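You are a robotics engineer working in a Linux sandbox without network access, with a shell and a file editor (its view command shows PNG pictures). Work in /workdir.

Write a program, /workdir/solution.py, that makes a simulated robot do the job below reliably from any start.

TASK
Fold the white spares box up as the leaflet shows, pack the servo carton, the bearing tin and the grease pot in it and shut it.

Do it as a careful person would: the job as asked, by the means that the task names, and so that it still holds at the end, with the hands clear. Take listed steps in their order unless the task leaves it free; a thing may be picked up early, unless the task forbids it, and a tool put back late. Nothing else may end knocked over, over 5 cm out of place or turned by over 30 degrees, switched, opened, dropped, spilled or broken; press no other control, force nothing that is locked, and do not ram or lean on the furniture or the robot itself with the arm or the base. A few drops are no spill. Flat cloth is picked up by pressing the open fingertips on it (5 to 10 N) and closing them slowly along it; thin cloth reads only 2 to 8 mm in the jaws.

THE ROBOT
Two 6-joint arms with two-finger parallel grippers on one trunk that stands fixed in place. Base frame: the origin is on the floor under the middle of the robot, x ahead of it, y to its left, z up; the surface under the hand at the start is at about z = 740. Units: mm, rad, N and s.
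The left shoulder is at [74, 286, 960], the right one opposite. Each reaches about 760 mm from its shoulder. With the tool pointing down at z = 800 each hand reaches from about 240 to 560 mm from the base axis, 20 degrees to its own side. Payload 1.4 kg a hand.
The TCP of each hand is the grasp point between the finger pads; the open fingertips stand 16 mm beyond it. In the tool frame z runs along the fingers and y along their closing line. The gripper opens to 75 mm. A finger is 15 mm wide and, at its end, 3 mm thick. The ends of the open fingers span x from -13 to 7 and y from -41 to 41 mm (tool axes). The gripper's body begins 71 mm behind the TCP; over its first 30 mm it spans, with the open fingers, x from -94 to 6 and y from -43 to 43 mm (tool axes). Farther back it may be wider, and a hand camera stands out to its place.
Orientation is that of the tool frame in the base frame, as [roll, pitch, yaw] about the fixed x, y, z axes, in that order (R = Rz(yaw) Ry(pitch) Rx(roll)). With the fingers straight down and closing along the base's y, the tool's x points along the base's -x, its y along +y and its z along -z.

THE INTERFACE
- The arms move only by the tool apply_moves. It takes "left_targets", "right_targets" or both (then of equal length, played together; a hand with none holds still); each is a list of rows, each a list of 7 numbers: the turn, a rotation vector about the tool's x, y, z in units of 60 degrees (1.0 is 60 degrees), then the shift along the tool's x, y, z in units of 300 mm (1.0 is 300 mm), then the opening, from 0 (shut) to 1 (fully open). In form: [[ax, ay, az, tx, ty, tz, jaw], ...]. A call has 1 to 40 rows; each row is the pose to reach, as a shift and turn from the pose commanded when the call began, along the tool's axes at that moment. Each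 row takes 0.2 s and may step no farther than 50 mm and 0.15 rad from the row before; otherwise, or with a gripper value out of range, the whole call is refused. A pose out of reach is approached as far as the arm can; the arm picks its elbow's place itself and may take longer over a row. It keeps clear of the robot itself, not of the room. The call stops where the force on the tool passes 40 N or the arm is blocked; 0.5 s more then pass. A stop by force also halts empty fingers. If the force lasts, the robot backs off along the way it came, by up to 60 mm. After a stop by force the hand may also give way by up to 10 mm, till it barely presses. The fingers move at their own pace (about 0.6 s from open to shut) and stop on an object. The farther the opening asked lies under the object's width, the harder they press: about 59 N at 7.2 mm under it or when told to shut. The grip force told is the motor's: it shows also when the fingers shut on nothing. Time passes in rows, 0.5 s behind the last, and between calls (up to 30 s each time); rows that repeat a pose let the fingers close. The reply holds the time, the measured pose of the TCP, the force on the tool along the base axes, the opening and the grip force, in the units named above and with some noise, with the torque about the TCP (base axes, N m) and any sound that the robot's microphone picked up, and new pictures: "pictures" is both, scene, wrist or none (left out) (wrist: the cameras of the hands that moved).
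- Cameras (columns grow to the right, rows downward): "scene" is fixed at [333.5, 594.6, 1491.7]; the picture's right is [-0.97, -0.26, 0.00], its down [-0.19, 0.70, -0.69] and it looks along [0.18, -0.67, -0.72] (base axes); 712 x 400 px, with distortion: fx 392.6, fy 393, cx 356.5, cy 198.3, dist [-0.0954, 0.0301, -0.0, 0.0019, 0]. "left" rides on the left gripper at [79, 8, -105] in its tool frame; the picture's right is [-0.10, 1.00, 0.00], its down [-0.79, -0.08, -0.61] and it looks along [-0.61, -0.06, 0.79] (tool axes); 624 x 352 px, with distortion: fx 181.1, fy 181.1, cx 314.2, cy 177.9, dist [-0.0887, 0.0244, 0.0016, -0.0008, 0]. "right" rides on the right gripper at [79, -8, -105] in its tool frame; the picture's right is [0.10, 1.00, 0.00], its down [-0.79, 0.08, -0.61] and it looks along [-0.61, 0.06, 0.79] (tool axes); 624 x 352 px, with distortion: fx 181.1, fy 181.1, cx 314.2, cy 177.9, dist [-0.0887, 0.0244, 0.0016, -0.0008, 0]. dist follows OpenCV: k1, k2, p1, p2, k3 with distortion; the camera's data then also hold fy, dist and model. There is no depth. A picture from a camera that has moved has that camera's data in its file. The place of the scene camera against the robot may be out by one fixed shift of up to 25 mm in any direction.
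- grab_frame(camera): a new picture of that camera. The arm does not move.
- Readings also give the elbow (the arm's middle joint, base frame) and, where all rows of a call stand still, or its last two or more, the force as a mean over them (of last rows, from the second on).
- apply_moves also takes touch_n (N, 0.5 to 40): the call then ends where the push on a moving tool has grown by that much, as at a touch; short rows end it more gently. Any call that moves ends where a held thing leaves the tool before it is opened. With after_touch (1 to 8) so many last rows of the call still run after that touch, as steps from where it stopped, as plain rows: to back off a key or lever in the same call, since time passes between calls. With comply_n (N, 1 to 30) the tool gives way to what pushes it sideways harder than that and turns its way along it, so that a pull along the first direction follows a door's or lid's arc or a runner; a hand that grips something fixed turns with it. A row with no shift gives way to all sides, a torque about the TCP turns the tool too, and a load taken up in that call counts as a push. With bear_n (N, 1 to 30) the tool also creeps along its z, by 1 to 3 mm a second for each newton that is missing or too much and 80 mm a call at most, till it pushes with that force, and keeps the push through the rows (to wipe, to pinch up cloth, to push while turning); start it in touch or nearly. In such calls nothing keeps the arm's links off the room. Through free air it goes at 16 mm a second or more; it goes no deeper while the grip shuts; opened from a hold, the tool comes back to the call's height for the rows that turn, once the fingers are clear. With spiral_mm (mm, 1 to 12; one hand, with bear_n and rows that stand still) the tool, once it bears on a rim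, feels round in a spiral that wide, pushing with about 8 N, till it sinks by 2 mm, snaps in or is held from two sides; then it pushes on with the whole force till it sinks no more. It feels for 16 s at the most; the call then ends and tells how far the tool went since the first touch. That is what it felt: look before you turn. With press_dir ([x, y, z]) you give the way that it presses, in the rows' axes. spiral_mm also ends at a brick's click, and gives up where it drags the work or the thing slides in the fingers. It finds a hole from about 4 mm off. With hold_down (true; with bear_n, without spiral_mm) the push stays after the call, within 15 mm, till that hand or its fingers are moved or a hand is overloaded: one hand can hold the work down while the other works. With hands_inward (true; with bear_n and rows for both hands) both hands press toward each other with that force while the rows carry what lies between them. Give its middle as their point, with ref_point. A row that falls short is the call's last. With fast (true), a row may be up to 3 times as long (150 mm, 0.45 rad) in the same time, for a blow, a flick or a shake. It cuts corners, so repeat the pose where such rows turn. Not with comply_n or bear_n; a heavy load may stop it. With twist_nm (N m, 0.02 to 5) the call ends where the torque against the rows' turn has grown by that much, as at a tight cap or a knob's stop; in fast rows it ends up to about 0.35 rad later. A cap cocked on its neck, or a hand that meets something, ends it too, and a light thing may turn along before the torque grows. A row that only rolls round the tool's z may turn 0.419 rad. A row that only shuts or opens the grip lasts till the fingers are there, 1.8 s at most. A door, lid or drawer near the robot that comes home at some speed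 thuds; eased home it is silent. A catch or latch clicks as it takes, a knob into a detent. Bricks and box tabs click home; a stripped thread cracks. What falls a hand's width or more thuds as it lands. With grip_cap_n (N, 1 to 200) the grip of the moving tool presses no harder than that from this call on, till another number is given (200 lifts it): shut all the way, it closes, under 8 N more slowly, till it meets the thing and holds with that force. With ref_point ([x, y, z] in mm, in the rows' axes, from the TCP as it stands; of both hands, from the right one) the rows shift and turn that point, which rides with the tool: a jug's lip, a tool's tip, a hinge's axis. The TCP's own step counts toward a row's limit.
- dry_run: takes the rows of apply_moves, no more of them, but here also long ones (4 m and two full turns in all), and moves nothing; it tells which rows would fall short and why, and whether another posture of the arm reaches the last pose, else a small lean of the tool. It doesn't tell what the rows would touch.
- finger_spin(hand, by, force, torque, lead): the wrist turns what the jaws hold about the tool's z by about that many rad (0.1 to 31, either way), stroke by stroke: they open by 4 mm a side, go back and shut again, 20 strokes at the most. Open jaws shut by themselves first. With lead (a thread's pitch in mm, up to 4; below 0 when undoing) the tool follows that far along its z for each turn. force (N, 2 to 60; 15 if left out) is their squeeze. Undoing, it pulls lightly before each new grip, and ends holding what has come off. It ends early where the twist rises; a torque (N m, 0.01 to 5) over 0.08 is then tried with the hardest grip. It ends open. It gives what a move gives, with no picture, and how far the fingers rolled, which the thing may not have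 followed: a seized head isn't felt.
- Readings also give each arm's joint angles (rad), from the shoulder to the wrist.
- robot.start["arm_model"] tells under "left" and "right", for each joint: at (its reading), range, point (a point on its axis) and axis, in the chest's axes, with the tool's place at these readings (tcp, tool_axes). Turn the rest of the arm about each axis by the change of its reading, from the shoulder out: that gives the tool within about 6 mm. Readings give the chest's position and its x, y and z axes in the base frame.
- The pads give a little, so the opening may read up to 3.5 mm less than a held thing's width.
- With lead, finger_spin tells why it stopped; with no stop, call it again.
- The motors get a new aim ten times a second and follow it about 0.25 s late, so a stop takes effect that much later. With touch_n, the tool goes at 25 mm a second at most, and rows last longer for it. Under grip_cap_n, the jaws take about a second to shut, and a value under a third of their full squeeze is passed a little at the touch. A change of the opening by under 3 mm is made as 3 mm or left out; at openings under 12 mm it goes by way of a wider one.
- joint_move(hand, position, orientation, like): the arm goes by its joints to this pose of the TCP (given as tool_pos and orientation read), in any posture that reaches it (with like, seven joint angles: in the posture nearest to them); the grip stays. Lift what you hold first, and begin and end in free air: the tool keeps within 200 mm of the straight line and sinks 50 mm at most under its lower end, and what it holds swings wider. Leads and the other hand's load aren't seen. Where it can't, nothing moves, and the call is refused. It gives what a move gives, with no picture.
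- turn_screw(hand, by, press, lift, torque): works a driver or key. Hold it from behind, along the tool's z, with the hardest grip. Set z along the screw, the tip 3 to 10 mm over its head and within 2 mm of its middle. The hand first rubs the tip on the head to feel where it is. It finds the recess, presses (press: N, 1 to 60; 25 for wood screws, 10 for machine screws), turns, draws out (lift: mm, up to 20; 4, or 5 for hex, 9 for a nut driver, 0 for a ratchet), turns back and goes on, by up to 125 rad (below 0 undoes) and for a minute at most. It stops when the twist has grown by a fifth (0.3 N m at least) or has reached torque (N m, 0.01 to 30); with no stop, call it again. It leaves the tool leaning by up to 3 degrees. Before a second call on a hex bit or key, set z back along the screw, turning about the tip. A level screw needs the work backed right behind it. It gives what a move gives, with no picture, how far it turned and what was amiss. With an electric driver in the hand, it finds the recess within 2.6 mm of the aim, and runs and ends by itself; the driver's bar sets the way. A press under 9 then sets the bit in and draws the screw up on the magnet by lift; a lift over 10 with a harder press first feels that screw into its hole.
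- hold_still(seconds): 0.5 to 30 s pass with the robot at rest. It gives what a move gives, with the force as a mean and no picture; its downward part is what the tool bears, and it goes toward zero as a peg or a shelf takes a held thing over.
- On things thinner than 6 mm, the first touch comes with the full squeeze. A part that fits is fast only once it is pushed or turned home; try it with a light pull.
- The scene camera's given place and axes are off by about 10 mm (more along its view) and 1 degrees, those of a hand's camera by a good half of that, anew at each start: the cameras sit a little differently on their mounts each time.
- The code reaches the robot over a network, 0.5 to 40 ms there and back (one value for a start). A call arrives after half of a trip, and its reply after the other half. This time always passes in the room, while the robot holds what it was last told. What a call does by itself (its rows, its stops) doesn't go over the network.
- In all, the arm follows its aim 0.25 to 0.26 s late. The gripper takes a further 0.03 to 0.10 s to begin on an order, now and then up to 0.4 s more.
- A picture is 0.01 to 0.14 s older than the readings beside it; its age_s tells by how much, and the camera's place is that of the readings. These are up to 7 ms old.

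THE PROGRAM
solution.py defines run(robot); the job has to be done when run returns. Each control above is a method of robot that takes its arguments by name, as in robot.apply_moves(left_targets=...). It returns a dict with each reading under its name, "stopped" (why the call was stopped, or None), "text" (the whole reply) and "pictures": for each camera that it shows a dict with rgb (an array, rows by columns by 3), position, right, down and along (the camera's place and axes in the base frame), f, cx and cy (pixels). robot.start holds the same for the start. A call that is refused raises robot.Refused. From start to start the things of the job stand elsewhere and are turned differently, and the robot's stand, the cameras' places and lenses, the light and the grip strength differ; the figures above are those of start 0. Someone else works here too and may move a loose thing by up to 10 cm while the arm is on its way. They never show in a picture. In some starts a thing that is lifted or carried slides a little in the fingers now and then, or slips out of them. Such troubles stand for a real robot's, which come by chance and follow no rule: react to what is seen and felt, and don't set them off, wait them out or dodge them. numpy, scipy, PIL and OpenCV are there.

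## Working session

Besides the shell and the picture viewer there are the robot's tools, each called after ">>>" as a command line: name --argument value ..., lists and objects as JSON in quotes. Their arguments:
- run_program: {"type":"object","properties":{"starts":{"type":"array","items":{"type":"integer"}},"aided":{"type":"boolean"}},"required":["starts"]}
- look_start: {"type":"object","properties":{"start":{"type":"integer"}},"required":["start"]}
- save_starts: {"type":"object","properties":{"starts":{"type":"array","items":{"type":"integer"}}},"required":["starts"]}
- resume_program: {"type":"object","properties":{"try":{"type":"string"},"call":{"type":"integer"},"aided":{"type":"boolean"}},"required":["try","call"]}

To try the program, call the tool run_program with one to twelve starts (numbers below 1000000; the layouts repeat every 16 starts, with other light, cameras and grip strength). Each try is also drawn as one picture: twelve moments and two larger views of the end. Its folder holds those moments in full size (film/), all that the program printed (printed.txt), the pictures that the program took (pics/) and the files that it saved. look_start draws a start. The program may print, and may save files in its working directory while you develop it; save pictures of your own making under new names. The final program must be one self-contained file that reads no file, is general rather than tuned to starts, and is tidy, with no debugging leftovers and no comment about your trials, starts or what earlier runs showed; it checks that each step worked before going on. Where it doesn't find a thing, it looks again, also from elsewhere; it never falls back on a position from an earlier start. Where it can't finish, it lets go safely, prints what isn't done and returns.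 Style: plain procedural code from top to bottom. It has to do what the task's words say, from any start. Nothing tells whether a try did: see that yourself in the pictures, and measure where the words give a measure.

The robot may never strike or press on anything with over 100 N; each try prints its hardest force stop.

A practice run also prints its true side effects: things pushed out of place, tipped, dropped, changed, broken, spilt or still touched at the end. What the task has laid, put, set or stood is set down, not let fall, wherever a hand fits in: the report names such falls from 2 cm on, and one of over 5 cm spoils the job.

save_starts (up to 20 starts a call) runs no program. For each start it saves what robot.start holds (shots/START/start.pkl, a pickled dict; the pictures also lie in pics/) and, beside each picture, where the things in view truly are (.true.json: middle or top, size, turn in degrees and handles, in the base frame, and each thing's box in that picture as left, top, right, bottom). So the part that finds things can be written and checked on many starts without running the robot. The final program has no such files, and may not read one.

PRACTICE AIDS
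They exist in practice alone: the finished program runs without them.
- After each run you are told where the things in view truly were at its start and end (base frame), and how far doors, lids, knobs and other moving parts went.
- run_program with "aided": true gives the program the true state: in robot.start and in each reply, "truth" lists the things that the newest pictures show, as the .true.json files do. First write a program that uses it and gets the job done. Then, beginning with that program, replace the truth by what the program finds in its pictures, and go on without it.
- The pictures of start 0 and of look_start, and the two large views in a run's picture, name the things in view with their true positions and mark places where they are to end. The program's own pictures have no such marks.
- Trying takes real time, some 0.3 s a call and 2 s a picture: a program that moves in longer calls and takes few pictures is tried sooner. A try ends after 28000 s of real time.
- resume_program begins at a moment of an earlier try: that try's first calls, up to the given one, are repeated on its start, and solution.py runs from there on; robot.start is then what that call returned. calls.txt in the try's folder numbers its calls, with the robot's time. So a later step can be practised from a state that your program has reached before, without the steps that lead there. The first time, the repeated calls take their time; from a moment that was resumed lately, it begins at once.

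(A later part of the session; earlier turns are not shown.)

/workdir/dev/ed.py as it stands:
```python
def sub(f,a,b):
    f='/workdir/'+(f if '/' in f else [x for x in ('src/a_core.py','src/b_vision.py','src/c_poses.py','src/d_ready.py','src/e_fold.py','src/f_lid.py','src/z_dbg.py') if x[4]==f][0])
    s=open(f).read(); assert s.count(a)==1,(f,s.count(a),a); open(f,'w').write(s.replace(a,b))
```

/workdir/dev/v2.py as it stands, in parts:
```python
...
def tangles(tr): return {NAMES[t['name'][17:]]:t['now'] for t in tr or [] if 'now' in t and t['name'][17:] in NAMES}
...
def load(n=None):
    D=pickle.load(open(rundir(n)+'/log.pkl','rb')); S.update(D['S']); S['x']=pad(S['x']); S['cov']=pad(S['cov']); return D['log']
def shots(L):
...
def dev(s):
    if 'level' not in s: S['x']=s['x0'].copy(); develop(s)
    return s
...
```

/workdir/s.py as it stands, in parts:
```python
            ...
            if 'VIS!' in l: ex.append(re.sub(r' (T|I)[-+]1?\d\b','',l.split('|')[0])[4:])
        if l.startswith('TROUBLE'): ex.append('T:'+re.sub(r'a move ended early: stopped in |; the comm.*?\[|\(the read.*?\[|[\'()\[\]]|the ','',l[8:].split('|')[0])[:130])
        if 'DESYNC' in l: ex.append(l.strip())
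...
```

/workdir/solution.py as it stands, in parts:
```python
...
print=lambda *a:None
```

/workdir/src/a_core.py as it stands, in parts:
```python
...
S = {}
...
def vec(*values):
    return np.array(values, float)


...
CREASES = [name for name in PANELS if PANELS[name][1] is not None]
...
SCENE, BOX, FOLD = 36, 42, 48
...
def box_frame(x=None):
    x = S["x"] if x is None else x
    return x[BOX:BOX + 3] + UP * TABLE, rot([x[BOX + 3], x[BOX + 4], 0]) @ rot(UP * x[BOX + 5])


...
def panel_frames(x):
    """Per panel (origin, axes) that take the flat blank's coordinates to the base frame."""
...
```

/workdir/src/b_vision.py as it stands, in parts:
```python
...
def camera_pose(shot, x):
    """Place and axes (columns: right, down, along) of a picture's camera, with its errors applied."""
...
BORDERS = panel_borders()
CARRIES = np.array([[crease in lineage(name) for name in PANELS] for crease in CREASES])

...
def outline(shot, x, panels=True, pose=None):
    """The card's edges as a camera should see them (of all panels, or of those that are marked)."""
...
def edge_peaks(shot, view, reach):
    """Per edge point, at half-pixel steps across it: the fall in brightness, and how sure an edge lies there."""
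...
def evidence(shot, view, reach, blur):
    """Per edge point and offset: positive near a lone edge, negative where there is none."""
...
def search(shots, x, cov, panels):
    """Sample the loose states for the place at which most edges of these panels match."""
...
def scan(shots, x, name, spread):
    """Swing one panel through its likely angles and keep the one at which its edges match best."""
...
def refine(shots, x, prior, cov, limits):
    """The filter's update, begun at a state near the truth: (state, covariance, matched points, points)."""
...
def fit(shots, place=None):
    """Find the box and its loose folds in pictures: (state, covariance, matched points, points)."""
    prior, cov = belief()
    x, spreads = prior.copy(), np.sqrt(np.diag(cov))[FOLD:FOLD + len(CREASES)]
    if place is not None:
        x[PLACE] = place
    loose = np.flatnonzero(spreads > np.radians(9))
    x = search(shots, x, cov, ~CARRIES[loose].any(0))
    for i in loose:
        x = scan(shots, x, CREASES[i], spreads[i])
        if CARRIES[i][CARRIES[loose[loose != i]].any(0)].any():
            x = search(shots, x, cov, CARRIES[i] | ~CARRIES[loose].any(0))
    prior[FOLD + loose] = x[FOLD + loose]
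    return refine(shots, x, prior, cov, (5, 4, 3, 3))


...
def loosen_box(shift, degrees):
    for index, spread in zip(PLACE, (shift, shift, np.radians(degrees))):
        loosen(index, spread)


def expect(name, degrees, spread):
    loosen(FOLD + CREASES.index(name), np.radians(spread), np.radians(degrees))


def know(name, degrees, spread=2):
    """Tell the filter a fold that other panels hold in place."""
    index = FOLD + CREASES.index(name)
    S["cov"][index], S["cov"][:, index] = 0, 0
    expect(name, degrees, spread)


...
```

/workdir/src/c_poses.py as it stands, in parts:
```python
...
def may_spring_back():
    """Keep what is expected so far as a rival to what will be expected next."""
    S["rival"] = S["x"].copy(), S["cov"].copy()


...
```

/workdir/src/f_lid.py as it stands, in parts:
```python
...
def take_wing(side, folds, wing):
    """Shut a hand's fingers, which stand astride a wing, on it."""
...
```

```bash
cd /workdir/dev && python3 - <<'EOF'
from ed import sub
blk='''    loosen_box(8, 2)
    expect("back", 43, 0)
    expect("lid", 25, 0)
    for name in ("wing-", "wing+"):
        expect(name, 50, 0)
    may_spring_back()
    for name, degrees, spread in (("back", 85, 3), ("lid", 62, 12), ("wing-", 88, 2), ("wing+", 88, 2)):
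        know(name, degrees, spread)
'''
sub('f',blk,'')
sub('f','''    take_wing(1, taken, wing[1])

''','''    take_wing(1, taken, wing[1])

    loosen_box(8, 2)
    for name, degrees, spread in (("back", 43, 5), ("lid", 25, 12), ("wing-", 50, 12), ("wing+", 50, 12)):
        know(name, degrees, spread)
    may_spring_back()
    for name, degrees, spread in (("back", 85, 3), ("lid", 62, 12), ("wing-", 88, 2), ("wing+", 88, 2)):
        know(name, degrees, spread)
''')
EOF
cd .. && sed -n '/CK raise the front/,$p' runs/066_start10/out.txt | grep -v "^!! " | sed "s/a move ended early: //" | cut -c1-150 | head -70; sed -n '1,/^def front_grip/p' src/e_fold.py
```

```text
CK raise the front 297
  clamped -6,-117,39 j2.4 | F=34 I=39 T=10
  81 wall 21 push 3.5 j2.4 | F=16 I=53 T=13
  88 wall 21 push 3.5 j2.4 | F=14 I=61
  105 wall 22 push 3.5 j2.4 | I=77
  122 wall 23 push 3.5 j2.4 | I=95
  up -8,-94,59 j2.4 | F=60 FE+=81 FE-=80 I=57 T=7
OBS t492 545/987 err 0,-2,0 F+13 T+42 I-35 VIS! | F=24 FE+=78 FE-=75 I=48 T=4
  clamped -8,-122,17 j4.3 | box=403,42,20,0 F=18 I=35 T=21
  72 wall 19 push 3.5 j4.3 | 
  88 wall 25 push 3.6 j4.3 | F=23 I=37 T=31
  105 wall 26 push 3.8 j4.3 | I=39 T=47
  122 wall 29 push 4.3 j4.8 | I=45 T=56
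  up -10,-86,55 j3.1 | F=70 FE+=84 FE-=83 I=22 T=34
OBS t523 588/891 err 0,-1,0 T+19 I-17 | F=28 FE+=78 FE-=75 I=36 T=27
CK crease the top of the front 335
  miss -5,-2,-4 F3,0,0 j0 | BE+=78 box=411,40,20,0 F=16 S+=85 S-=88
  miss -5,-2,-4 F3,0,-1 j0 | 
OBS t546 532/920 err 0,-1,-1 F+7 T+21 I-18 | F=18 S+=83 S-=86
  miss 2,-2,5 F0,2,-1 j48 | BE+=70 box=413,38,20,0 F=47 FE+=82 FE-=79 I=57 S-=81 T=33
  miss 2,-3,1 F0,2,0 j48 | F=57 FE+=84 FE-=81 I=59 S-=79
  miss 1,-3,0 F0,2,0 j48 | F=64 FE-=88 I=65 T=38
  miss 2,-2,0 F0,4,-1 j45 | F=89 FE+=89 FE-=91 I=54 T=29
  miss 2,-2,-2 F0,2,-4 j48 | FE+=91 FE-=93 I=64
  miss 2,-1,-5 F0,2,-5 j48 | F=91 FE+=96 I=76 S-=81 T=27
  miss 2,-2,-1 F1,2,-7 j48 | FE+=94 I=80 T=29
  miss 2,-2,3 F1,2,-8 j41 | box=412,38,20,0 F=88 FE+=90 FE-=90 I=91 S-=84 T=39
  miss 2,-2,5 F1,1,-7 j41 | 
  miss 2,-2,1 F0,2,-4 j34 | box=411,39,20,0 I=99 S+=85 T=42
  miss 2,-2,-2 F0,2,-3 j28 | I=106 S-=86 T=44
  -5,-70,18 j8.4 g42 | box=412,41,20,1 F=91 I=122 S+=88 S-=88 T=58
  lean 5 -2,-65,18 j9.6 g28 | box=415,45,20,0 I=120 T=60
  lean 13 -3,-66,19 j14.4 g28 | 
  lean 16 -3,-68,17 j17.0 g10 | 
  rivals [(434, 1054), (616, 962)]
OBS t603 616/962 err 0,0,-1 BE++9 I+4 FE--7 S+-7 FE+-3 | box=415,23,20,0 F=52 FE+=82 FE-=83 I=70 T=33
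  miss 2,-8,-2 F0,3,-1 j48 | BE+=67 box=417,21,20,0 F=59 FE+=84 I=75 S+=83 S-=84 T=36
  miss 2,-8,0 F0,2,-2 j48 | F=73 FE+=99 FE-=93 S+=85
  miss 2,0,5 F0,4,-1 j45 | F=86 FE+=89 FE-=89 I=70 T=34
  miss 2,-1,5 F0,3,0 j45 | 
  miss 2,2,3 F0,2,-4 j48 | F=83 I=74
  miss 2,2,4 F0,3,-3 j48 | 
  miss 1,1,2 F0,2,-4 j46 | I=81 T=37
  miss 2,0,4 F0,2,-4 j40 | F=87 I=90 T=42
  miss 2,0,4 F0,2,-3 j40 | 
  miss 2,-1,4 F0,2,-4 j35 | I=100
  miss 2,-1,4 F0,2,-3 j35 | 
  miss 2,-1,1 F0,1,-1 j28 | F=89 I=107 S-=86 T=45
  -4,-69,17 j8.4 g41 | box=419,26,20,1 F=91 I=122 S+=88 S-=88 T=58
  lean 5 -3,-67,18 j9.8 g27 | box=421,27,20,0 I=119 T=60
  lean 13 -2,-64,18 j14.4 g30 | box=421,33,20,0
  lean 16 -2,-65,17 j16.8 g11 | 
  rivals [(441, 1084), (637, 972)]
OBS t652 637/972 err 0,0,-1 BE++12 I+3 FE--7 S+-7 VIS! | box=423,0,20,0 F=52 FE+=82 FE-=83 I=71 T=33
  miss 3,-11,-1 F0,3,-1 j48 | BE+=65 box=426,-3,20,0 F=60 FE+=88 I=75 S+=83 S-=84 T=36
  miss 2,-6,-1 F0,1,-2 j48 | F=70 FE+=100 FE-=94 S+=85
  miss 2,0,5 F0,4,-1 j45 | F=88 FE+=89 FE-=89 I=71 T=34
  miss 2,0,5 F0,4,0 j45 | 
  miss 2,2,7 F0,2,-4 j49 | F=83 I=76 T=36
  miss 2,2,6 F0,3,-2 j49 | 
  miss 2,2,5 F0,2,-2 j46 | F=85 I=83 T=38
  miss 2,2,5 F0,2,-1 j46 | 
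  miss 2,1,2 F0,2,-1 j41 | F=87 I=88 T=41
  miss 2,0,1 F0,2,-4 j36 | I=97
  miss 2,0,-2 F0,2,-3 j29 | F=89 I=105 S-=86 T=43
  -6,-70,16 j8.4 g41 | box=426,3,20,1 F=91 I=122 S+=88 S-=88 T=58
  lean 5 -4,-68,17 j9.6 g26 | box=429,3,20,0 I=119 T=60
  lean 13 -1,-62,16 j14.6 g28 | box=429,13,20,0 T=62
  lean 16 -1,-64,16 j17.0 g11 | 
  rivals [(520, 1103), (603, 964)]


# -------------------------------------------------------------- folding the body

def nip(hand, crease, way, length, heading, lean):
    """Raise a flat panel a little: one finger presses behind its crease, the other grips its cut edge and tips it up."""
    way, axes = vec(*way, 0), plan_frame()[1]
    spin = np.cross(axes @ way, UP)

    def pose(inner, tilt, width, jaw, z=CARD, down=0.0, lift=0.0):
        c, s = way2(tilt)
        tip, tool, _, _ = at(*(vec(*crease, z + s * width / 2) + way * (inner + c * width / 2)), heading, lean)
        return tip, rot(spin * np.radians(tilt)) @ tool, jaw, np.r_[-UP * down, spin * c * width / 2 * (down + 2 * lift)]

    inner = length + 8 - JAW
    come_over(hand, raised(pose(inner, -2, JAW, JAW), 75))
    move({hand: [pose(inner, -2, JAW, JAW, 12), pose(inner, -2, JAW, JAW), pose(inner, -2.3, JAW, JAW, CARD, 16, -6)]})
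    move({hand: [pose(inner, -2.3, JAW - 8, 0, CARD, 16, -6)]}, rest=4, grip_cap_n=6)
    move({hand: [pose(inner, -2.3, JAW - 8, 0, CARD, 25, -6)]})
    move({hand: [pose(inner, -2.3, JAW - 8, 0, CARD, 25, -6)]}, rest=1, grip_cap_n=15)
    width = opening(hand)
    inner = min((fingers(hand, pad) - vec(*crease, 0)) @ way for pad in (-1, 1))
    tsay("  shut w%.1f in%.1f F%s" % (width, inner, ints(S["reply"][hand + "_force"] @ axes)))  #D
    if width > length:
        edges = [length * way2(degrees) + vec(width - length, -CARD) for degrees in (15, 30, 44)]
        move({hand: [pose(inner, np.degrees(np.arctan2(up, out)), np.hypot(up, out), 0, CARD, 25, 5) for out, up in edges]}, step=6)
        tsay("  up w%.1f" % opening(hand))  #D
    move({hand: [(*aimed_pose(hand)[:2], JAW, np.zeros(3))]}, grip_cap_n=200)
    lift_off(hand, height=75)


def bend_over(hand, other, name, crease, way, length, heading, lean, moment, end, seconds=0):
    """Get under a panel's raised edge and bend it to an angle from which it springs back to about upright."""
    way, lever, angle = vec(*way, 0), length - 15, fold(name)
    edge, below = length * way2(angle) - vec(0, 3)

    def pose(out, z, inward=0.0, up=0.0):
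        return at(*(vec(*crease, z) + way * out), heading, lean, 0, UP * up - way * inward)

    def finger():
        place = fingers(hand) - vec(*crease, 0)
        return place @ way, place[2]

    def spot(degrees):
        c, s = way2(degrees)
        if degrees < 90:
            return off + length * c, max(length * s - np.interp(degrees, (72, 90), (below, 15)), 3)
        return off + lever * c, lever * s + 1.5 - 1.5 * c

    def push(degrees, effort):
        c, s = way2(degrees)
        reach, along = np.interp(degrees, (75, 95), (length, lever)), np.interp(degrees, (35, 70), (2.5, 0.7))
        return effort / reach * vec(s, c) + along * vec(c, -s)

    travel({hand: [pose(max(edge, 0) + 13, 75)]})
    move({hand: [pose(max(edge, 0) + 13, 3), pose(edge, 3, 2.5)]}, step=10, rest=1)
    expect(name, angle, 30)
    off = np.clip(finger()[0] - edge, -3, 7)
    tsay("  touch %s off %.1f" % (ints(finger()), off))  #D
    effort, aim, lift = 0.45 * moment, angle, 0.0
    for _ in range(20):
        aim = min(max(angle + 18, aim), end)
        braced(hand, other, pose(*spot(aim), *push((angle + aim) / 2, effort) + vec(0, lift)))
        out, z = finger() - vec(off, 0)
        angle = np.degrees(max(np.arccos(np.clip(out / length, -1, 1)) * (out > 0), np.arctan2(z - 1.5, out) % (2 * np.pi)))
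        expect(name, max(fold(name), 0.65 * (min(angle, end) - 12)), 0)
        tsay("  aim %.0f m%.0f l%.1f got %.0f %s" % (aim, effort, lift, angle, ints([out, z])))  #D
        if angle > end - 6 or np.hypot(out, z) > length + 4:
            break
        if 30 < angle < 70:
            below = np.clip(length * way2(angle)[1] - z, 9, 16)
        effort = np.clip(effort + 1.6 * (aim - angle - 4), 0.3 * moment, 1.5 * moment)
        lift = np.clip(lift + 0.2 * (spot(aim)[1] - z), -3, 4) if angle < 60 else lift / 2
    if seconds:
        S["robot"].hold_still(seconds=seconds)
    braced(hand, other, pose(*spot(min(angle, end))))
    move({hand: [pose(*spot(a)) for a in (130, 90) if a < angle]
          + [pose(spot(min(angle, 60))[0] + 8, spot(min(angle, 90))[1]), pose(edge + 8 if angle < 90 else off + 28, 80)]}, step=10)
    travel({hand: [standing_by(hand)]})
    lift_off(other)


def fold_side(side):
    hand, other = S["hands"][::side]
    name, crease, way = panel("side", side), (91.5 * side, min(52 * side, 0)), (side, 0)
    if fold(name) < 13:
        expect(name, 17, 15)
        nip(hand, crease, way, 50.5, -90 * side, (0, -10 if side > 0 else 15))
    else:
        hold(other, -55 * side, crease[1] - 15 * side, -70, (14 * side, 22 * side))
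        bend_over(hand, other, name, crease, way, 50.5, -90 if side > 0 else 82, (-8 * side, -12 * side), 215, 148, 3)
        for ear in ("front ear", "back ear"):
            expect(panel(ear, side), -6, 8)


def fold_ear(hand, side, end):
    """Start an ear with a twist between the fingers, which spares its wall, and push it round."""
    name, wall = panel("back ear" if end > 0 else "front ear", side), panel("side", side)
    hinge, angle = 91.5 + 42 / np.tan(np.radians(fold(wall))), fold(name)
    first = -85 if side < 0 and end < 0 else -90 * end
    pad = side * np.sign(tool_axes(first)[0, 1])

    def pose(degrees, force=0.0, jaw=36, lever=47, z=33, pad=pad):
        c, s = way2(degrees)
        return at((hinge - lever * s) * side, (70.7 + lever * c) * end, z, first + side * end * np.clip(1.25 * degrees, 0, 65),
                  (0, -8 * end), jaw, (-force * side * c, -force * end * s, 0), pad)

    expect(name, 80, 21)
    expect(wall, fold(wall), 7)
    if angle < 40:
        travel({hand: [pose(angle, 0, 54, 38, 85, 0)]})
        move({hand: [pose(angle, 0, 54, 38, pad=0)]})
        move({hand: [pose(angle, 0, 9, 38, pad=0)] * 3 + [pose(a, 0, 9, 38, pad=0) for a in np.linspace(angle, 52, 4)]}, step=12, rest=1)
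        tsay("  twisted")  #D
        move({hand: [pose(56, 1.2, 9, 40), pose(62, 1.2, 22, 43), pose(68, 1.2)]}, step=6)
    else:
        travel({hand: [pose(angle - 20, z=85)]})
        move({hand: [pose(angle - 20), pose(68, 1.2)]}, step=15)
    angle, effort = 68, 1.2
    for _ in range(10):
        aim = min(angle + 24, 130)
        move({hand: [pose(aim, effort)]}, step=10, rest=1)
        x, y, _ = fingers(hand, pad)
        angle = np.degrees(np.arctan2(hinge - x * side, y * end - 70.7)) % 360
        tsay("    aim %.0f got %.0f effort %.1f" % (aim, angle, effort))  #D
        if angle > 125:
            break
        effort = np.clip(effort + 0.064 * (aim - angle), 0, 3)
    move({hand: [pose(120), pose(95), pose(65), pose(65, z=85)]})


def ear_angles(end):
    return [fold(panel("back ear" if end > 0 else "front ear", side)) for side in (-1, 1)]


def fold_ears(end):
    hand, other = S["hands"][::end]
    hold(other, -12, -45 * end, 0, (0, 28 * end))
    for side, angle in zip((-1, 1), ear_angles(end)):
        if angle < 62:
            fold_ear(hand, side, end)
    travel({hand: [standing_by(hand)]})
    lift_off(other)


def front_chain(front, top, inner, length):
    """Where (y, z) a point of the inner wall lies for these folds."""
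    return vec(-74.1, 1.5) + vec(-1, 1) * (50.9 * way2(front) + 7 * way2(front + top) + length * way2(front + top + inner))


def curl():
    return fold("top") + fold("inner")


def front_edge():
    return front_chain(fold("front"), fold("top"), fold("inner"), 48.5)


def lift_front_edge():
    expect("top", 5, 4)
    expect("inner", 15, 15)
    nip(S["hands"][1], (-25, -125), (0, -1), 55.5, 0, (0, 0))


def raise_front():
    """Get under the free edge of the front, and swing the front wall up against the ears."""
    other, hand = S["hands"]
    y, z = front_edge()
    if z < 13:
        return lift_front_edge()

    def lifted(degrees):
        (c, s), lean = way2(degrees), np.interp(degrees, (20, 65), (28, 14))
        y, z = vec(-74.1 - 104 * c, 104 * s) + 18 * way2(lean - 90) - 2 * way2(lean)
        return at(-6, y, max(z, 3), 0, (0, lean), 0, (0, 3.7, 2 * c))

    hold(other, -14, 25, 0, (0, -25))
    for name, degrees, spread in (("front", 43, 25), ("top", 10, 7), ("inner", fold("inner"), 12)):
        expect(name, degrees, spread)
    first = np.degrees(np.arctan2(z, -74.1 - y))
    travel({hand: [at(-6, y - 30, max(z + 20, 70), 0, (0, 28))]})
    move({hand: [at(-6, y - 22, max(z - 22, 3), 0, (0, 28)), at(-6, y + 2, max(z - 22, 3), 0, (0, 28), 0, (0, 1, 0))]}, step=12)
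    steer(hand, [lifted(a) for a in (22, 35, 50, 65, 82, 97) if a > first], 7, 2)
    move({hand: [at(-6, y, z, 0, (0, 14)) for y, z in ((-80, 88), (-125, 85), (-135, 125))]}, step=15)
    lift_off(other)
    for side in (-1, 1):
        for name in (panel("side", side), panel("front ear", side)):
            expect(name, fold(name), 6)


def crease_top():
    """Clamp the inner wall straight right down to the top's outer crease and swing it inward, so that this crease gives."""
    other, hand = S["hands"]

    def pose(wall, slope, jaw=0.0, down=0.0, forward=0.0, out=-2.0):
        y, z = front_chain(wall, 0, 0, -7) + out * way2(180 - slope)
        return placed(vec(-6, y, z), about("x", 90 - slope) @ tool_axes(0, (10, 0)), jaw, (0, forward, -down))

    wall = fold("front")
    y, z = front_edge() - front_chain(wall, 0, 0, -7)
    first = np.degrees(np.arctan2(z, -y))
    hold(other, -14, 145, 0, (0, -22))
    travel({hand: [pose(wall, first, 44, out=72)]})
    move({hand: [pose(wall, first, 44)]}, step=15)
    move({hand: [pose(wall, first)]}, rest=4, grip_cap_n=30)
    if not 1 < opening(hand) < 10:
        raise Trouble("the fingers did not get the inner wall")
    tsay("  clamped %s j%.1f" % (ints(fingers(hand)), opening(hand)))  #D
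    for name, degrees, spread in (("front", 42, 15), ("top", 46, 6), ("inner", 14, 20)):
        expect(name, degrees, spread)
    push = 3.5
    for slope in (max(first, 72), 88, 105, 122):
        for _ in range(3):
            # The front wall is kept low, or it would swing up in place of the crease.
            c, s = way2(wall)
            move({hand: [pose(28, slope, 0, push * c, -push * s)]}, step=10, rest=1)
            y, z = fingers(hand)[1:] - front_chain(0, 0, 0, -57.9)
            wall = np.degrees(np.arctan2(z, -y))
            push = np.clip(push + 0.08 * (wall - 24), 3.5, 7.5)
            tsay("  %d wall %d push %.1f j%.1f" % (slope, wall, push, opening(hand)))  #D
            if wall < 44:
                break
    move({hand: [pose(50, 115, 0, 2, 1), pose(68, 118, 0, 2, 2), pose(82, 122, 0, 2, 3)]}, step=10, rest=1)
    tsay("  up %s j%.1f" % (ints(fingers(hand)), opening(hand)))  #D
    move({hand: [pose(65, 112), pose(44, 100)]}, step=10)
    move({hand: [pose(44, 100, 36)]}, rest=2, grip_cap_n=200)
    move({hand: [pose(44, 100, 36, out=75)]})
    lift_off(other)


def right_side(side):
    """Push a side wall that has sagged outward upright again."""
    other, hand = S["hands"]
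    name = panel("side", side)
    out = 96 + 42 / np.tan(np.radians(fold(name)))

    def pose(x, z, force=0.0):
        return at(x * side, -40, z, 0 if side > 0 else 70, (-4 * side, 10), 0, (-force * side, 0, 0))

    hold(other, -36 if side > 0 else -16, 40, 0, (0, -30))
    expect(name, 82, 7)
    travel({hand: [pose(out + 12, 125)]})
    move({hand: [pose(out + 12, 40)]})
    steer(hand, [pose(94, 40, 3)], 3, 2)
    move({hand: [pose(out + 6, 40), pose(out + 6, 125)]}, step=15)
    lift_off(other)


def rolled():
    return fold("front") > 78 and curl() > 160


def roll_front():
    """Bend the inner wall over the ears and down, and squeeze it to the front wall so that its tabs find their slots."""
    other, hand = S["hands"]
    wall, bend = fold("front"), curl()

    def pose(wall, bend, lever, forward=0.0, down=0.0, wide=False, off=0):
        """One fingertip on the inner wall, the other behind the front wall."""
        slope, lean = wall + bend, np.interp(wall + bend, (175, 245), (34, 3))
        y, z = front_chain(wall, 0.65 * bend, 0.35 * bend, lever) - (1.5 + off) * way2(90 - slope)
        jaw = (vec(y + 74.1, z - 1.5) @ way2(90 - wall) + 1.5) / np.sin(np.radians(wall + lean))
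        return at(-6, y, z, 0, (0, lean), 48 if wide else jaw, (0, forward, -down), 1)

    hold(other, -14, 30, 0, (0, -28))
    first = pose(wall, bend, 23, wide=True, off=18)
    travel({hand: [raised(first, 125)]})
    move({hand: [first]}, grip_cap_n=14)
    for name, degrees, spread in (("front", 45, 15), ("top", 48, 6), ("inner", fold("inner") + 20, 25)):
        expect(name, degrees, spread)
    stations = ((50, 72, 1.8, 0.7), (65, 78, 2.6, 1.2), (80, 85, 3.2, 2))
    steer(hand, [pose(a, max(b, bend + 2), 23, forward, down, True) for a, b, forward, down in stations if a > wall], 4, 1)
    for _ in range(3):
        # With the inner wall eased, the ears slip out from under it.
        steer(hand, [pose(88, 82, 31, 3.8, 1)], 3.5, 2)
        steer(hand, [pose(88, 95, 36, 2.5, 3.5), pose(88, 110, 37, 2, 5), pose(88, 124, 37, 2, 6)], 4, 2)
        if fingers(hand, 1)[2] < 43:
            break
        move({hand: [pose(88, 100, 36, 3, 3)]}, step=8)
    steer(hand, [pose(88, 137, 37, 2, 4.5), pose(89, 150, 37, 2, 3)], 4, 2)
    if fingers(hand, 1)[2] > 33 or opening(hand) > S["jaw"][hand] + 6:
        raise Trouble("the inner wall did not go down")
    lift_off(other)
    travel({other: [standing_by(other)]})
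    move({hand: [at(-6, -65, 13, 0, (0, 0), 26, -UP)]}, step=6, rest=1)
    close_front()


def close_front():
    """Squeeze the inner wall to the front wall, and tip the hand so that the inner finger drives the tabs into their slots."""
    hand = S["hands"][1]

    def pose(jaw, down=0.0, lean=0.0):
        return at(-6, -69.5 - 0.4 * lean, 13 - 0.1 * lean, 0, (0, -lean), jaw, (0, 0, -down))

    for _ in range(4):
        move({hand: [pose(26)]}, step=6, rest=1, grip_cap_n=200)
        move({hand: [pose(0)]}, rest=7, grip_cap_n=45)
        tsay("  %s j%.1f g%.0f" % (ints(fingers(hand)), opening(hand), S["reply"][hand + "_grip_force"]))  #D
        if not 11 < opening(hand) < 22:
            break
    if not 6 < opening(hand) < 11.5:
        raise Trouble("the inner wall did not close up to the front wall")
    for lean, down, grip in ((10, 9, 25), (20, 11, 25), (20, 3, 8)):
        move({hand: [pose(0, down, lean)]}, step=6, rest=2, grip_cap_n=grip)
        tsay("  lean %d %s j%.1f g%.0f" % (np.degrees(np.arcsin(-hand_pose(hand)[1][:, 2] @ plan_frame()[1][:, 1])), ints(fingers(hand)), opening(hand), S["reply"][hand + "_grip_force"]))  #D
    move({hand: [pose(0, 0, 20)]})
    move({hand: [pose(40, 0, 20)]}, rest=2, grip_cap_n=200)
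    move({hand: [pose(40, 0, 8), at(-6, -71, 40, 0, (0, 0), 40), at(-6, -71, 85, 0, (0, 0), 40)]}, step=20)
    may_spring_back()
    for name, degrees in (("front", 90), ("top", 82), ("inner", 97)):
        know(name, degrees)
    for side in (-1, 1):
        expect(panel("side", side), 89, 3)
        expect(panel("front ear", side), 90, 1)


def locked():
    """Whether the front stands rolled and its tabs were heard to click, or have stood several tries."""
    return rolled() and (S["clicks"] > 1 or S["presses"] > 3)


def lock_front():
    """Roll the front; then press on it till its tabs click home, and squeeze it again if they don't."""
    hand = S["hands"][1]
    if not rolled():
        return roll_front()
    travel({hand: [at(-6, -71, 72, 0)]})
    for down in (5, 16, 25):
        move({hand: [at(-6, -71, 56, 0, (0, 0), 0, (0, 0, -down))]}, step=6, rest=2)
        tsay("  %s" % ints(fingers(hand)))  #D
    S["presses"] += 1
    lift_off(hand)
    if S["clicks"] < 2:
        move({hand: [at(-6, -70, z, 0, (0, 0), 40) for z in (85, 30)]})
        close_front()


def front_grip(x, z, jaw, turn, down=0.0, lean=0, place=None):
```

```bash
cd /workdir && for s in 10 9 5 4; do echo "=== $s"; sed -n '/CK fold in the ears -1/,/CK crease the top/p' runs/066_start$s/out.txt | grep -v "^!! " | sed "s/a move ended early: //" | cut -c1-130 | grep -v "^  miss" ; done; cd dev; python3 ser.py 066_start10 "raise the f" 0 30 F T I;  python3 ser.py 066_start10 "crease" 0 12 F T I
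```

```text
=== 10
CK fold in the ears -1 279
OBS t463 562/960 err 0,-1,0 F+10 T+9 | F=38 FE+=78 FE-=75 I=25 T=4
CK raise the front 297
  clamped -6,-117,39 j2.4 | F=34 I=39 T=10
  81 wall 21 push 3.5 j2.4 | F=16 I=53 T=13
  88 wall 21 push 3.5 j2.4 | F=14 I=61
  105 wall 22 push 3.5 j2.4 | I=77
  122 wall 23 push 3.5 j2.4 | I=95
  up -8,-94,59 j2.4 | F=60 FE+=81 FE-=80 I=57 T=7
OBS t492 545/987 err 0,-2,0 F+13 T+42 I-35 VIS! | F=24 FE+=78 FE-=75 I=48 T=4
  clamped -8,-122,17 j4.3 | box=403,42,20,0 F=18 I=35 T=21
  72 wall 19 push 3.5 j4.3 | 
  88 wall 25 push 3.6 j4.3 | F=23 I=37 T=31
  105 wall 26 push 3.8 j4.3 | I=39 T=47
  122 wall 29 push 4.3 j4.8 | I=45 T=56
  up -10,-86,55 j3.1 | F=70 FE+=84 FE-=83 I=22 T=34
OBS t523 588/891 err 0,-1,0 T+19 I-17 | F=28 FE+=78 FE-=75 I=36 T=27
CK crease the top of the front 335
=== 9
CK fold in the ears -1 292
OBS t500 616/968 err -1,0,0  | F=40 FE+=76 FE-=73 I=17 T=10
CK raise the front 309
  clamped -8,-112,32 j2.6 | F=38 I=7 T=20
  72 wall 30 push 4.0 j2.9 | F=32 I=13 T=28
  88 wall 28 push 4.4 j2.9 | F=28 I=16 T=45
  105 wall 28 push 4.8 j3.2 | I=21 T=58
  122 wall 31 push 5.3 j3.5 | I=23 T=72
  up -9,-83,54 j2.6 | F=76 FE+=85 FE-=85 I=8 T=40
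OBS t530 671/1043 err -2,-1,0 T+5 I-6 | F=39 FE+=76 FE-=73 I=13 T=36
  clamped -8,-114,29 j2.6 | F=34 I=1 T=53
  86 wall 24 push 3.6 j2.6 | F=25 I=3 T=60
  88 wall 24 push 3.6 j2.9 | F=23 T=62
  105 wall 26 push 3.8 j2.6 | I=6 T=75
  122 wall 27 push 4.1 j2.6 | I=8 T=89
  up -9,-86,53 j2.6 | F=72 FE+=84 FE-=83 I=6 T=46
OBS t560 619/980 err -2,-1,0  | F=38 FE+=76 FE-=73 I=10
CK crease the top of the front 347
=== 5
CK fold in the ears -1 278
OBS t466 572/844 err 1,0,0 T+4 I-5 | F=35 FE+=77 FE-=74 I=26 T=7
CK raise the front 296
  clamped -10,-111,30 j3.4 | F=37 I=6 T=22
  72 wall 38 push 4.7 j3.5 | F=39 I=8 T=26
  88 wall 28 push 5.0 j4.2 | F=28 T=56
  105 wall 19 push 4.6 j3.0 | F=15 I=18 T=74
  122 wall 25 push 4.8 j3.0 | F=20 I=20 T=84
  up -11,-87,54 j2.6 | F=70 FE+=84 FE-=82 I=9 T=46
OBS t497 536/904 err 0,-1,0 T+5 | F=35 FE+=77 FE-=74 I=17 T=43
CK crease the top of the front 315
=== 4
CK fold in the ears -1 305
OBS t523 627/988 err 0,0,0 T+5 I-8 FE-+4 | F=44 FE+=79 FE-=75 I=23 T=1
CK raise the front 324
  clamped -9,-105,37 j3.0 | F=48 I=6 T=12
  72 wall 40 push 4.8 j3.3 | F=43 I=9 T=20
  88 wall 29 push 5.3 j3.3 | F=30 FE+=77 I=7 T=52
  105 wall 22 push 5.2 j3.3 | F=20 T=80
  122 wall 23 push 5.2 j3.0 | F=18 I=10 T=95
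  up -9,-84,54 j2.6 | F=73 FE+=85 FE-=84 I=8 T=43
OBS t554 616/998 err -1,-1,0 I-4 FE-+4 | F=38 FE+=77 FE-=75 I=16 T=48
CK crease the top of the front 343
0 m t439 402,45,20,0 F0 T1 I24 j0,75 z81,127
1 m t443 403,42,20,0 F0 T1 I24 j0,75 z0,127
2 m t444 403,42,20,0 F0 T1 I24 j0,0 z0,71
3 m t446 403,42,20,0 F-0 T2 I24 j0,0 z0,2
4 m t448 403,42,20,0 F5 T10 I39 j0,0 z0,27
5 m t448 403,42,20,0 F5 T10 I39 j0,0 z0,26
6 m t450 403,43,20,0 F12 T11 I41 j0,0 z0,39
7 m t451 403,43,20,0 F25 T12 I43 j0,0 z0,57
8 m t453 403,43,20,0 F41 T11 I41 j0,0 z0,78
9 m t454 403,43,20,0 F60 T12 I43 j0,0 z0,90
10 m t456 403,43,20,0 F81 T12 I41 j0,0 z0,89
11 m t458 403,43,20,0 F38 T4 I25 j0,0 z0,121
12 m t460 403,43,20,0 F38 T4 I25 j0,0 z84,122
13 m t462 403,43,20,0 F38 T4 I25 j75,74 z123,126
14 s t0 403,43,20,0 F38 T4 I25
15 s t0 403,43,20,0 F38 T4 I25
0 m t467 403,43,20,0 F38? T4 I25 j0,74 z81,126
1 m t470 403,42,20,0 F38? T4 I25 j0,74 z-0,126
2 m t471 403,42,20,0 F38 T4 I25 j0,44 z-0,111
3 m t473 403,42,20,0 F-0 T11 I49 j0,45 z-0,46
4 m t476 403,43,20,0 F34 T10 I39 j0,2 z-0,39
5 m t477 403,43,20,0 F16 T13 I53 j0,2 z-0,22
6 m t478 403,43,20,0 F14 T13 I61 j0,2 z-0,21
7 m t480 403,43,20,0 F13 T13 I77 j0,2 z-0,21
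8 m t481 403,43,20,0 F13 T13 I95 j0,2 z-0,20
9 m t483 403,43,20,0 F60 T7 I57 j0,2 z-0,56
10 m t485 403,43,20,0 F29 T7 I66 j0,2 z0,36
11 m t486 403,43,20,0 F27 T4 I52 j0,36 z0,35
```

```bash
cd /workdir/dev && python3 v2.py 66_start10 | tr '|' '\n' | grep -A2 "raise the front"; cat t9.py
```

```text
 raise the front: 40l 41r 
 crease the top of the front: 42l 43r 44l 45r 46l 47r 
 roll the front over and lock it: 48l 49r 50l 51r 52l 53r 54l 55r 56l 57r 58l 59r 60l 61r 62l 63r 64l 65r 66l 67r 
exec(open('v2.py').read().split("if __name__")[0])
src=open('../src/b_vision.py').read(); a=src.index('def scan('); b=src.index('def refine(')
exec(src[a:b].replace("    scores = np.array(scores) - 0.5","    if 'ear' in name: print('  ',name,'true %d'%ANG[name],' '.join('%d:%.0f'%(np.degrees(a),max(scores[k:k+5])) for k,a in enumerate(angles) if k%5==0))\n    scores = np.array(scores) - 0.5"))
for run in sys.argv[1:]:
    L=load(run); SS=shots(L); print(run)
    for k,s in enumerate(SS):
        if s['tag'].startswith('fold in the ears') and s['camera']=='left':
            pair=[dev(SS[k]),dev(SS[k+1])]; S['x'],S['cov']=s['x0'].copy(),s['cov0'].copy(); ANG=SS[k+1]['ang']; loosen_box(3,1.5); fit(pair)
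```

```bash
cd /workdir/dev && python3 v2.py 66_start10 40:44 ob
```

```text
(no output)
```

View /workdir/pics/a.png

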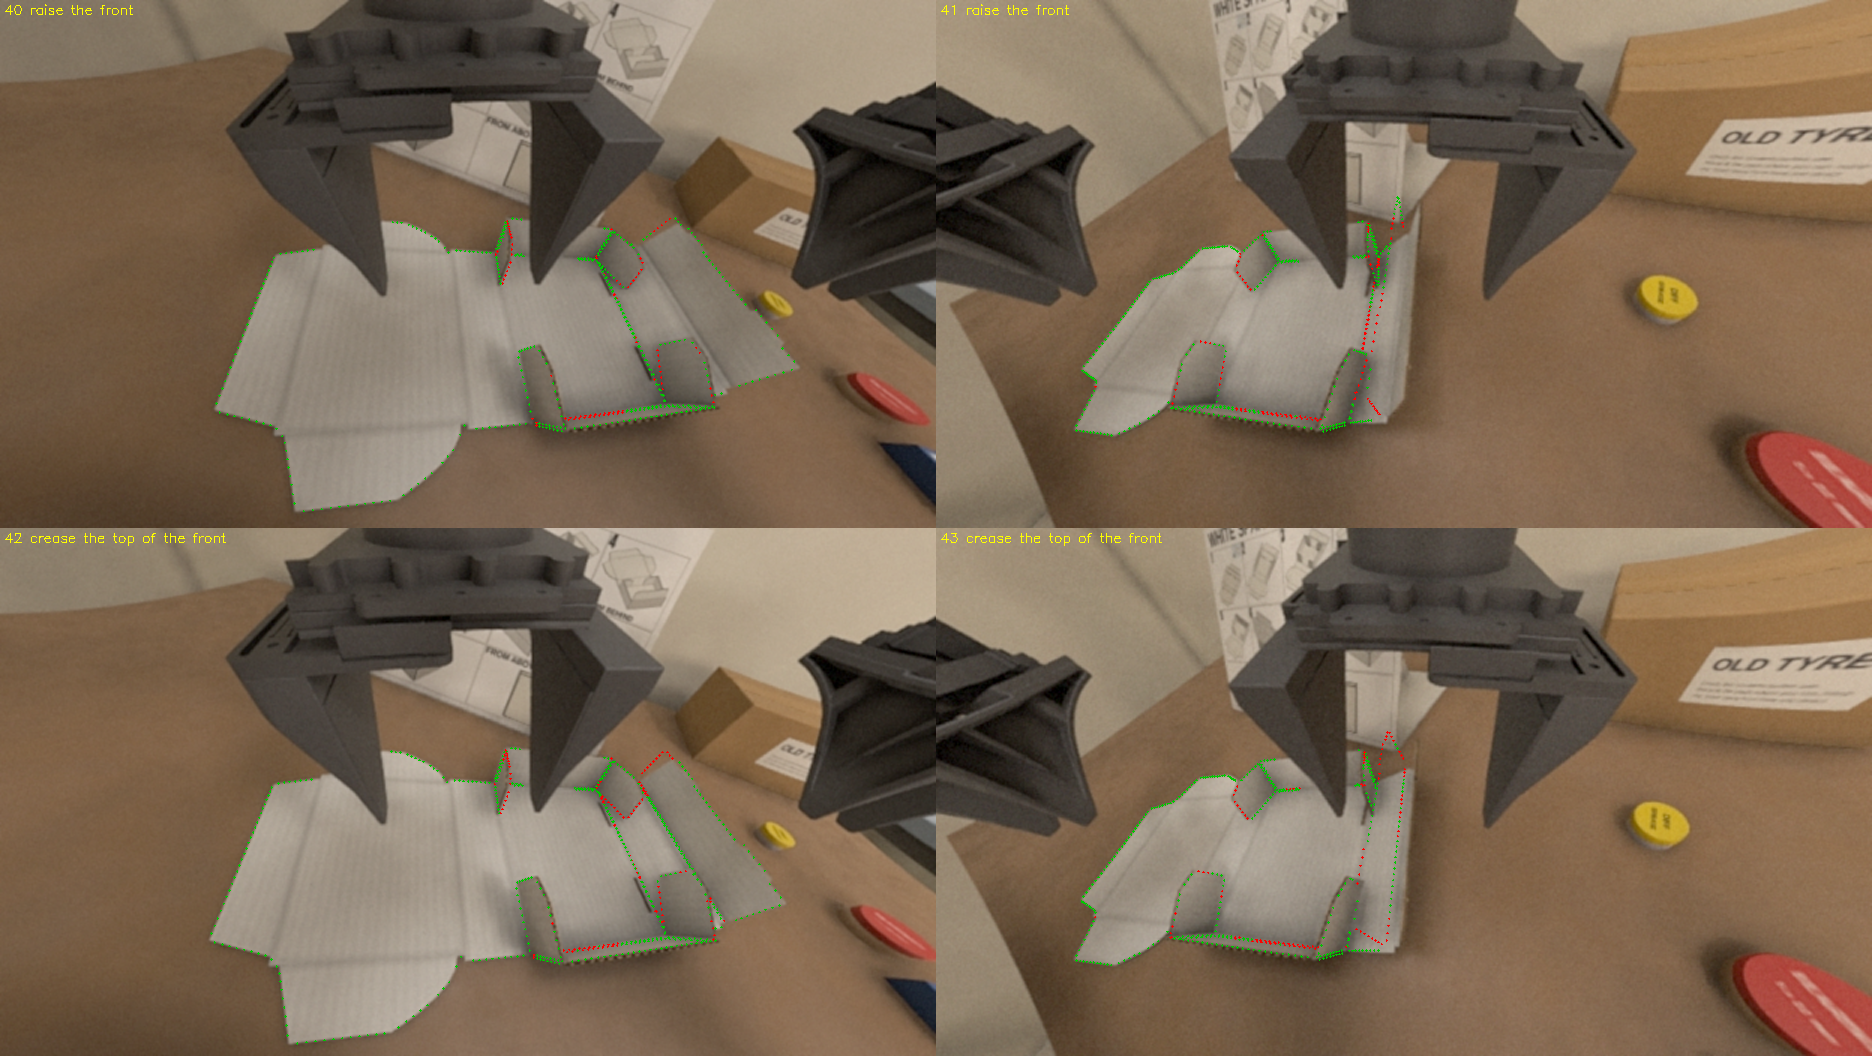

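```bash
cd /workdir/dev && cat > reg.py <<'EOF'
# reg.py RUNS(comma) tagprefixes(comma) [thr]: refit logged observation pairs; print those with big errors
exec(open('v2.py').read().split("if __name__")[0])
from multiprocessing import Pool
def sh(k): return k.replace(' ear','E').replace('front','F').replace('back','B').replace('side','S').replace('wing','W').replace('inner','I').replace('top','T')
def ends(x):
    f=panel_frames(x); o,A=box_frame(x)
    return np.array([(f[n][0]+f[n][1]@vec(*p,0)-o)@A for n,p in (('inner',(0,-180)),('lid',(0,262)),('flap',(0,306)))])
def one(d):
    L=load(os.path.basename(d).lstrip('0')); SS=shots(L); out=[]; E=[]
    for k,s in enumerate(SS[:-1]):
        if s['camera']=='left' and SS[k+1]['x1'] is not None and SS[k+1]['i']==s['i']+1 and any(s['tag'].startswith(t) for t in sys.argv[2].split(',')):
            pair=[dev(s),dev(SS[k+1])]; S['x'],S['cov']=s['x0'].copy(),s['cov0'].copy(); loosen_box(3,1.5)
            t0=time.time(); x,c,a,b=fit(pair); t0=time.time()-t0
            tr={**tangles(s['truth']),**tangles(SS[k+1]['truth'])}; xt=x.copy()
            for n,v in tr.items(): xt[FOLD+CREASES.index(n)]=np.radians(v)
            e=np.linalg.norm(ends(x)-ends(xt),axis=1); bad={n:np.degrees(x-xt)[FOLD+CREASES.index(n)] for n in tr}; E.append([*e,max([abs(v) for n,v in bad.items() if n not in('top','inner')]),t0])
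            if e.max()>THR or E[-1][3]>THR: out.append('%s %d %s %d/%d e%s %s'%(os.path.basename(d)[1:],k,s['tag'][:14],a,b,np.round(e).astype(int),' '.join('%s%+d(%d)'%(sh(n),v,tr[n]) for n,v in bad.items() if abs(v)>4)))
    return out,E
THR=float(sys.argv[3]) if len(sys.argv)>3 else 8
ds=[d for r in sys.argv[1].split(',') for d in sorted(glob.glob('/workdir/runs/0*%s*'%(r if '_' in r else r+'_')))]
os.environ['OMP_NUM_THREADS']='1'; cv2.setNumThreads(1)
with Pool(2) as P: R=P.map(one,ds,1)
for o,_ in R:
    for l in o: print(l)
E=np.array([e for _,E in R for e in E]); print(len(E),'mean',E.mean(0),'max',E.max(0))
EOF
export OMP_NUM_THREADS=1 OPENBLAS_NUM_THREADS=1; time python3 reg.py 65,66 'lift,raise the f,crease,raise the b,raise the l,lay'
```

```text
65_start0 60 raise the back 405/1013 e[50  2  2] I+9(51) T+9(43) F+34(17) FE++6(77) FE-+7(75)
65_start0 64 raise the back 568/1008 e[10  0  0] I-6(58) T-4(48)
65_start0 68 raise the back 556/1010 e[18  0  0] I-11(63) T-8(53)
65_start0 72 raise the back 516/1011 e[20  0  0] I-12(64) T-11(55)
65_start0 76 raise the back 531/1017 e[19  0  1] I-12(64) T-11(55)
65_start11 72 raise the back 654/1134 e[ 5  8 11] T-10(81) I+4(97)
65_start2 42 raise the fron 585/972 e[2 1 0] I-5(23) T+4(7) FE++14(75)
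65_start2 62 lay the lid do 288/1074 e[53  1  2] I+50(60) T+11(53) F+36(53) FE++5(84) FE-+5(84)
65_start2 66 lay the lid do 352/993 e[51 25 31] I+9(51) T+6(45) F+36(17) FE++9(74) FE-+10(73) B+7(13)
65_start2 90 raise the lid 639/1161 e[9 3 3] I-10(58)
65_start2 94 raise the lid 639/1161 e[13  4  4] I-13(61)
65_start2 98 raise the lid 606/1170 e[20  2  2] I-16(64) T-6(57)
65_start6 43 raise the fron 583/912 e[19  0  0] T+7(3) F+7(43)
66_start10 40 raise the fron 562/960 e[25  1  1] T+9(4) F+10(38)
66_start10 42 crease the top 545/987 e[33  1  1] I-35(48) T+42(4) F+13(23)
66_start10 46 crease the top 532/920 e[16  0  0] I-18(36) T+21(26) F+7(18)
66_start13 57 raise the back 650/1095 e[3 6 9] 
66_start13 59 lay the lid do 695/1074 e[ 3  8 10] 
66_start2 60 raise the back 598/1098 e[ 4 25 34] T-4(80) lid-10(11)
66_start2 74 raise the lid 597/1073 e[5 9 9] T-5(81)
66_start3 72 raise the back 633/1143 e[ 3 10 14] lid-4(11)
66_start4 63 lay the lid do 695/1081 e[ 2 10 12] lid+4(3)
124 mean [4.8 1.8 2.2 3.5 1.1] max [53.1 25.1 34.2 36.4  2.3]
real	1m16.211s
user	2m21.838s
sys	0m2.945s
```

```bash
cd /workdir/dev && python3 - <<'EOF'
from ed import sub
s=open('../src/b_vision.py').read()
a=s.index('def scan('); b=s.index('def refine(')
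s=s[:a]+'''def scan(shots, x, chain, spreads, panels):
    """Swing a chain of creases through their likely angles and keep those at which these panels' edges match best."""
    poses, masked = [camera_pose(shot, x) for shot in shots], []
    for shot, pose in zip(shots, poses):
        taken, others = np.zeros_like(shot["robot"]), outline(shot, x, ~CARRIES[chain[0]], pose)
        for pixel in others["pixels"][edge_peaks(shot, others, 2)[1].max(1, initial=0) > 0.4]:
            cv2.circle(taken, np.round(pixel).astype(int), 2, 1, -1)
        masked.append(dict(shot, robot=shot["robot"] | taken))
    centre, x, scores = S["x"][FOLD + chain], x.copy(), []
    reach, step, blur = (4, 0.035, 1.3) if len(chain) == 1 else (3, 0.055, 1.8)
    ranges = [np.arange(max(middle - reach * spread, 0), min(middle + reach * spread, 1.65 if CREASES[i] in CHAINS else 2.3), step)
              for i, middle, spread in zip(chain, centre, spreads)]
    angles = np.stack(np.meshgrid(*ranges), -1).reshape(-1, len(chain))
    for x[FOLD + chain] in angles:
        scores.append(sum(evidence(shot, outline(shot, x, panels, pose), 0, blur).sum() for shot, pose in zip(masked, poses)))
    x[FOLD + chain] = angles[np.argmax(np.array(scores) - 0.5 * (((angles - centre) / spreads) ** 2).sum(1))]
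    return x


'''+s[b:]
open('../src/b_vision.py','w').write(s)
sub('b','''    for i in loose:
        x = scan(shots, x, CREASES[i], spreads[i])
        if CARRIES[i][CARRIES[loose[loose != i]].any(0)].any():
            x = search(shots, x, cov, CARRIES[i] | ~CARRIES[loose].any(0))
''','''    left = list(loose)
    while left:
        chain = np.array(left[:1] + [i for i in left if CREASES[i] == CHAINS.get(CREASES[left[0]])])
        left = [i for i in left if i not in chain]
        x = scan(shots, x, chain, spreads[chain], CARRIES[chain[0]])
        if len(chain) > 1 or (CARRIES[chain[0]] & CARRIES[left].any(0)).any():
            x = search(shots, x, cov, CARRIES[chain[0]] | ~CARRIES[left].any(0))
''')
sub('b','''CARRIES = np.array''','''CHAINS = {"front": "inner", "back": "lid"}
CARRIES = np.array''')
EOF
export OMP_NUM_THREADS=1 OPENBLAS_NUM_THREADS=1; time python3 reg.py 66,65_start6,65_start1,65_start7 'lift,raise the f,crease,raise the b,raise the l,lay'
```

```text
66_start10 46 crease the top 532/920 e[16  0  0] I-18(36) T+21(26) F+7(18)
66_start13 59 lay the lid do 695/1074 e[ 3  8 10] 
66_start2 46 raise the fron 589/966 e[1 1 0] I-5(21) FE++11(79)
66_start2 60 raise the back 599/1098 e[ 4 25 34] T-4(80) lid-10(11)
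66_start2 74 raise the lid 599/1073 e[ 5 10 10] T-5(81) lid-4(11)
66_start3 72 raise the back 634/1143 e[ 3 10 14] lid-4(11)
66_start4 63 lay the lid do 695/1081 e[ 2 10 12] lid+4(3)
65_start6 45 crease the top 598/1076 e[63  1  1] I+33(19) T+31(5) F+6(50)
65_start6 47 crease the top 570/1059 e[56  0  0] I+41(16) T+34(6) F-5(53)
65_start6 49 crease the top 622/1048 e[56  0  0] I+44(14) T+30(6) F-4(54)
65_start6 51 crease the top 616/1085 e[63  0  0] I+28(13) T+30(6) F+8(56)
65_start6 53 crease the top 599/960 e[54  0  0] I+42(13) T+31(6) F-5(56)
65_start11 72 raise the back 659/1134 e[ 5  8 11] T-10(81) I+4(97)
101 mean [5.  1.7 2.1 2.9 2.6] max [63.  25.2 34.3 12.   6.1]
real	2m16.813s
user	4m24.663s
sys	0m1.557s
```

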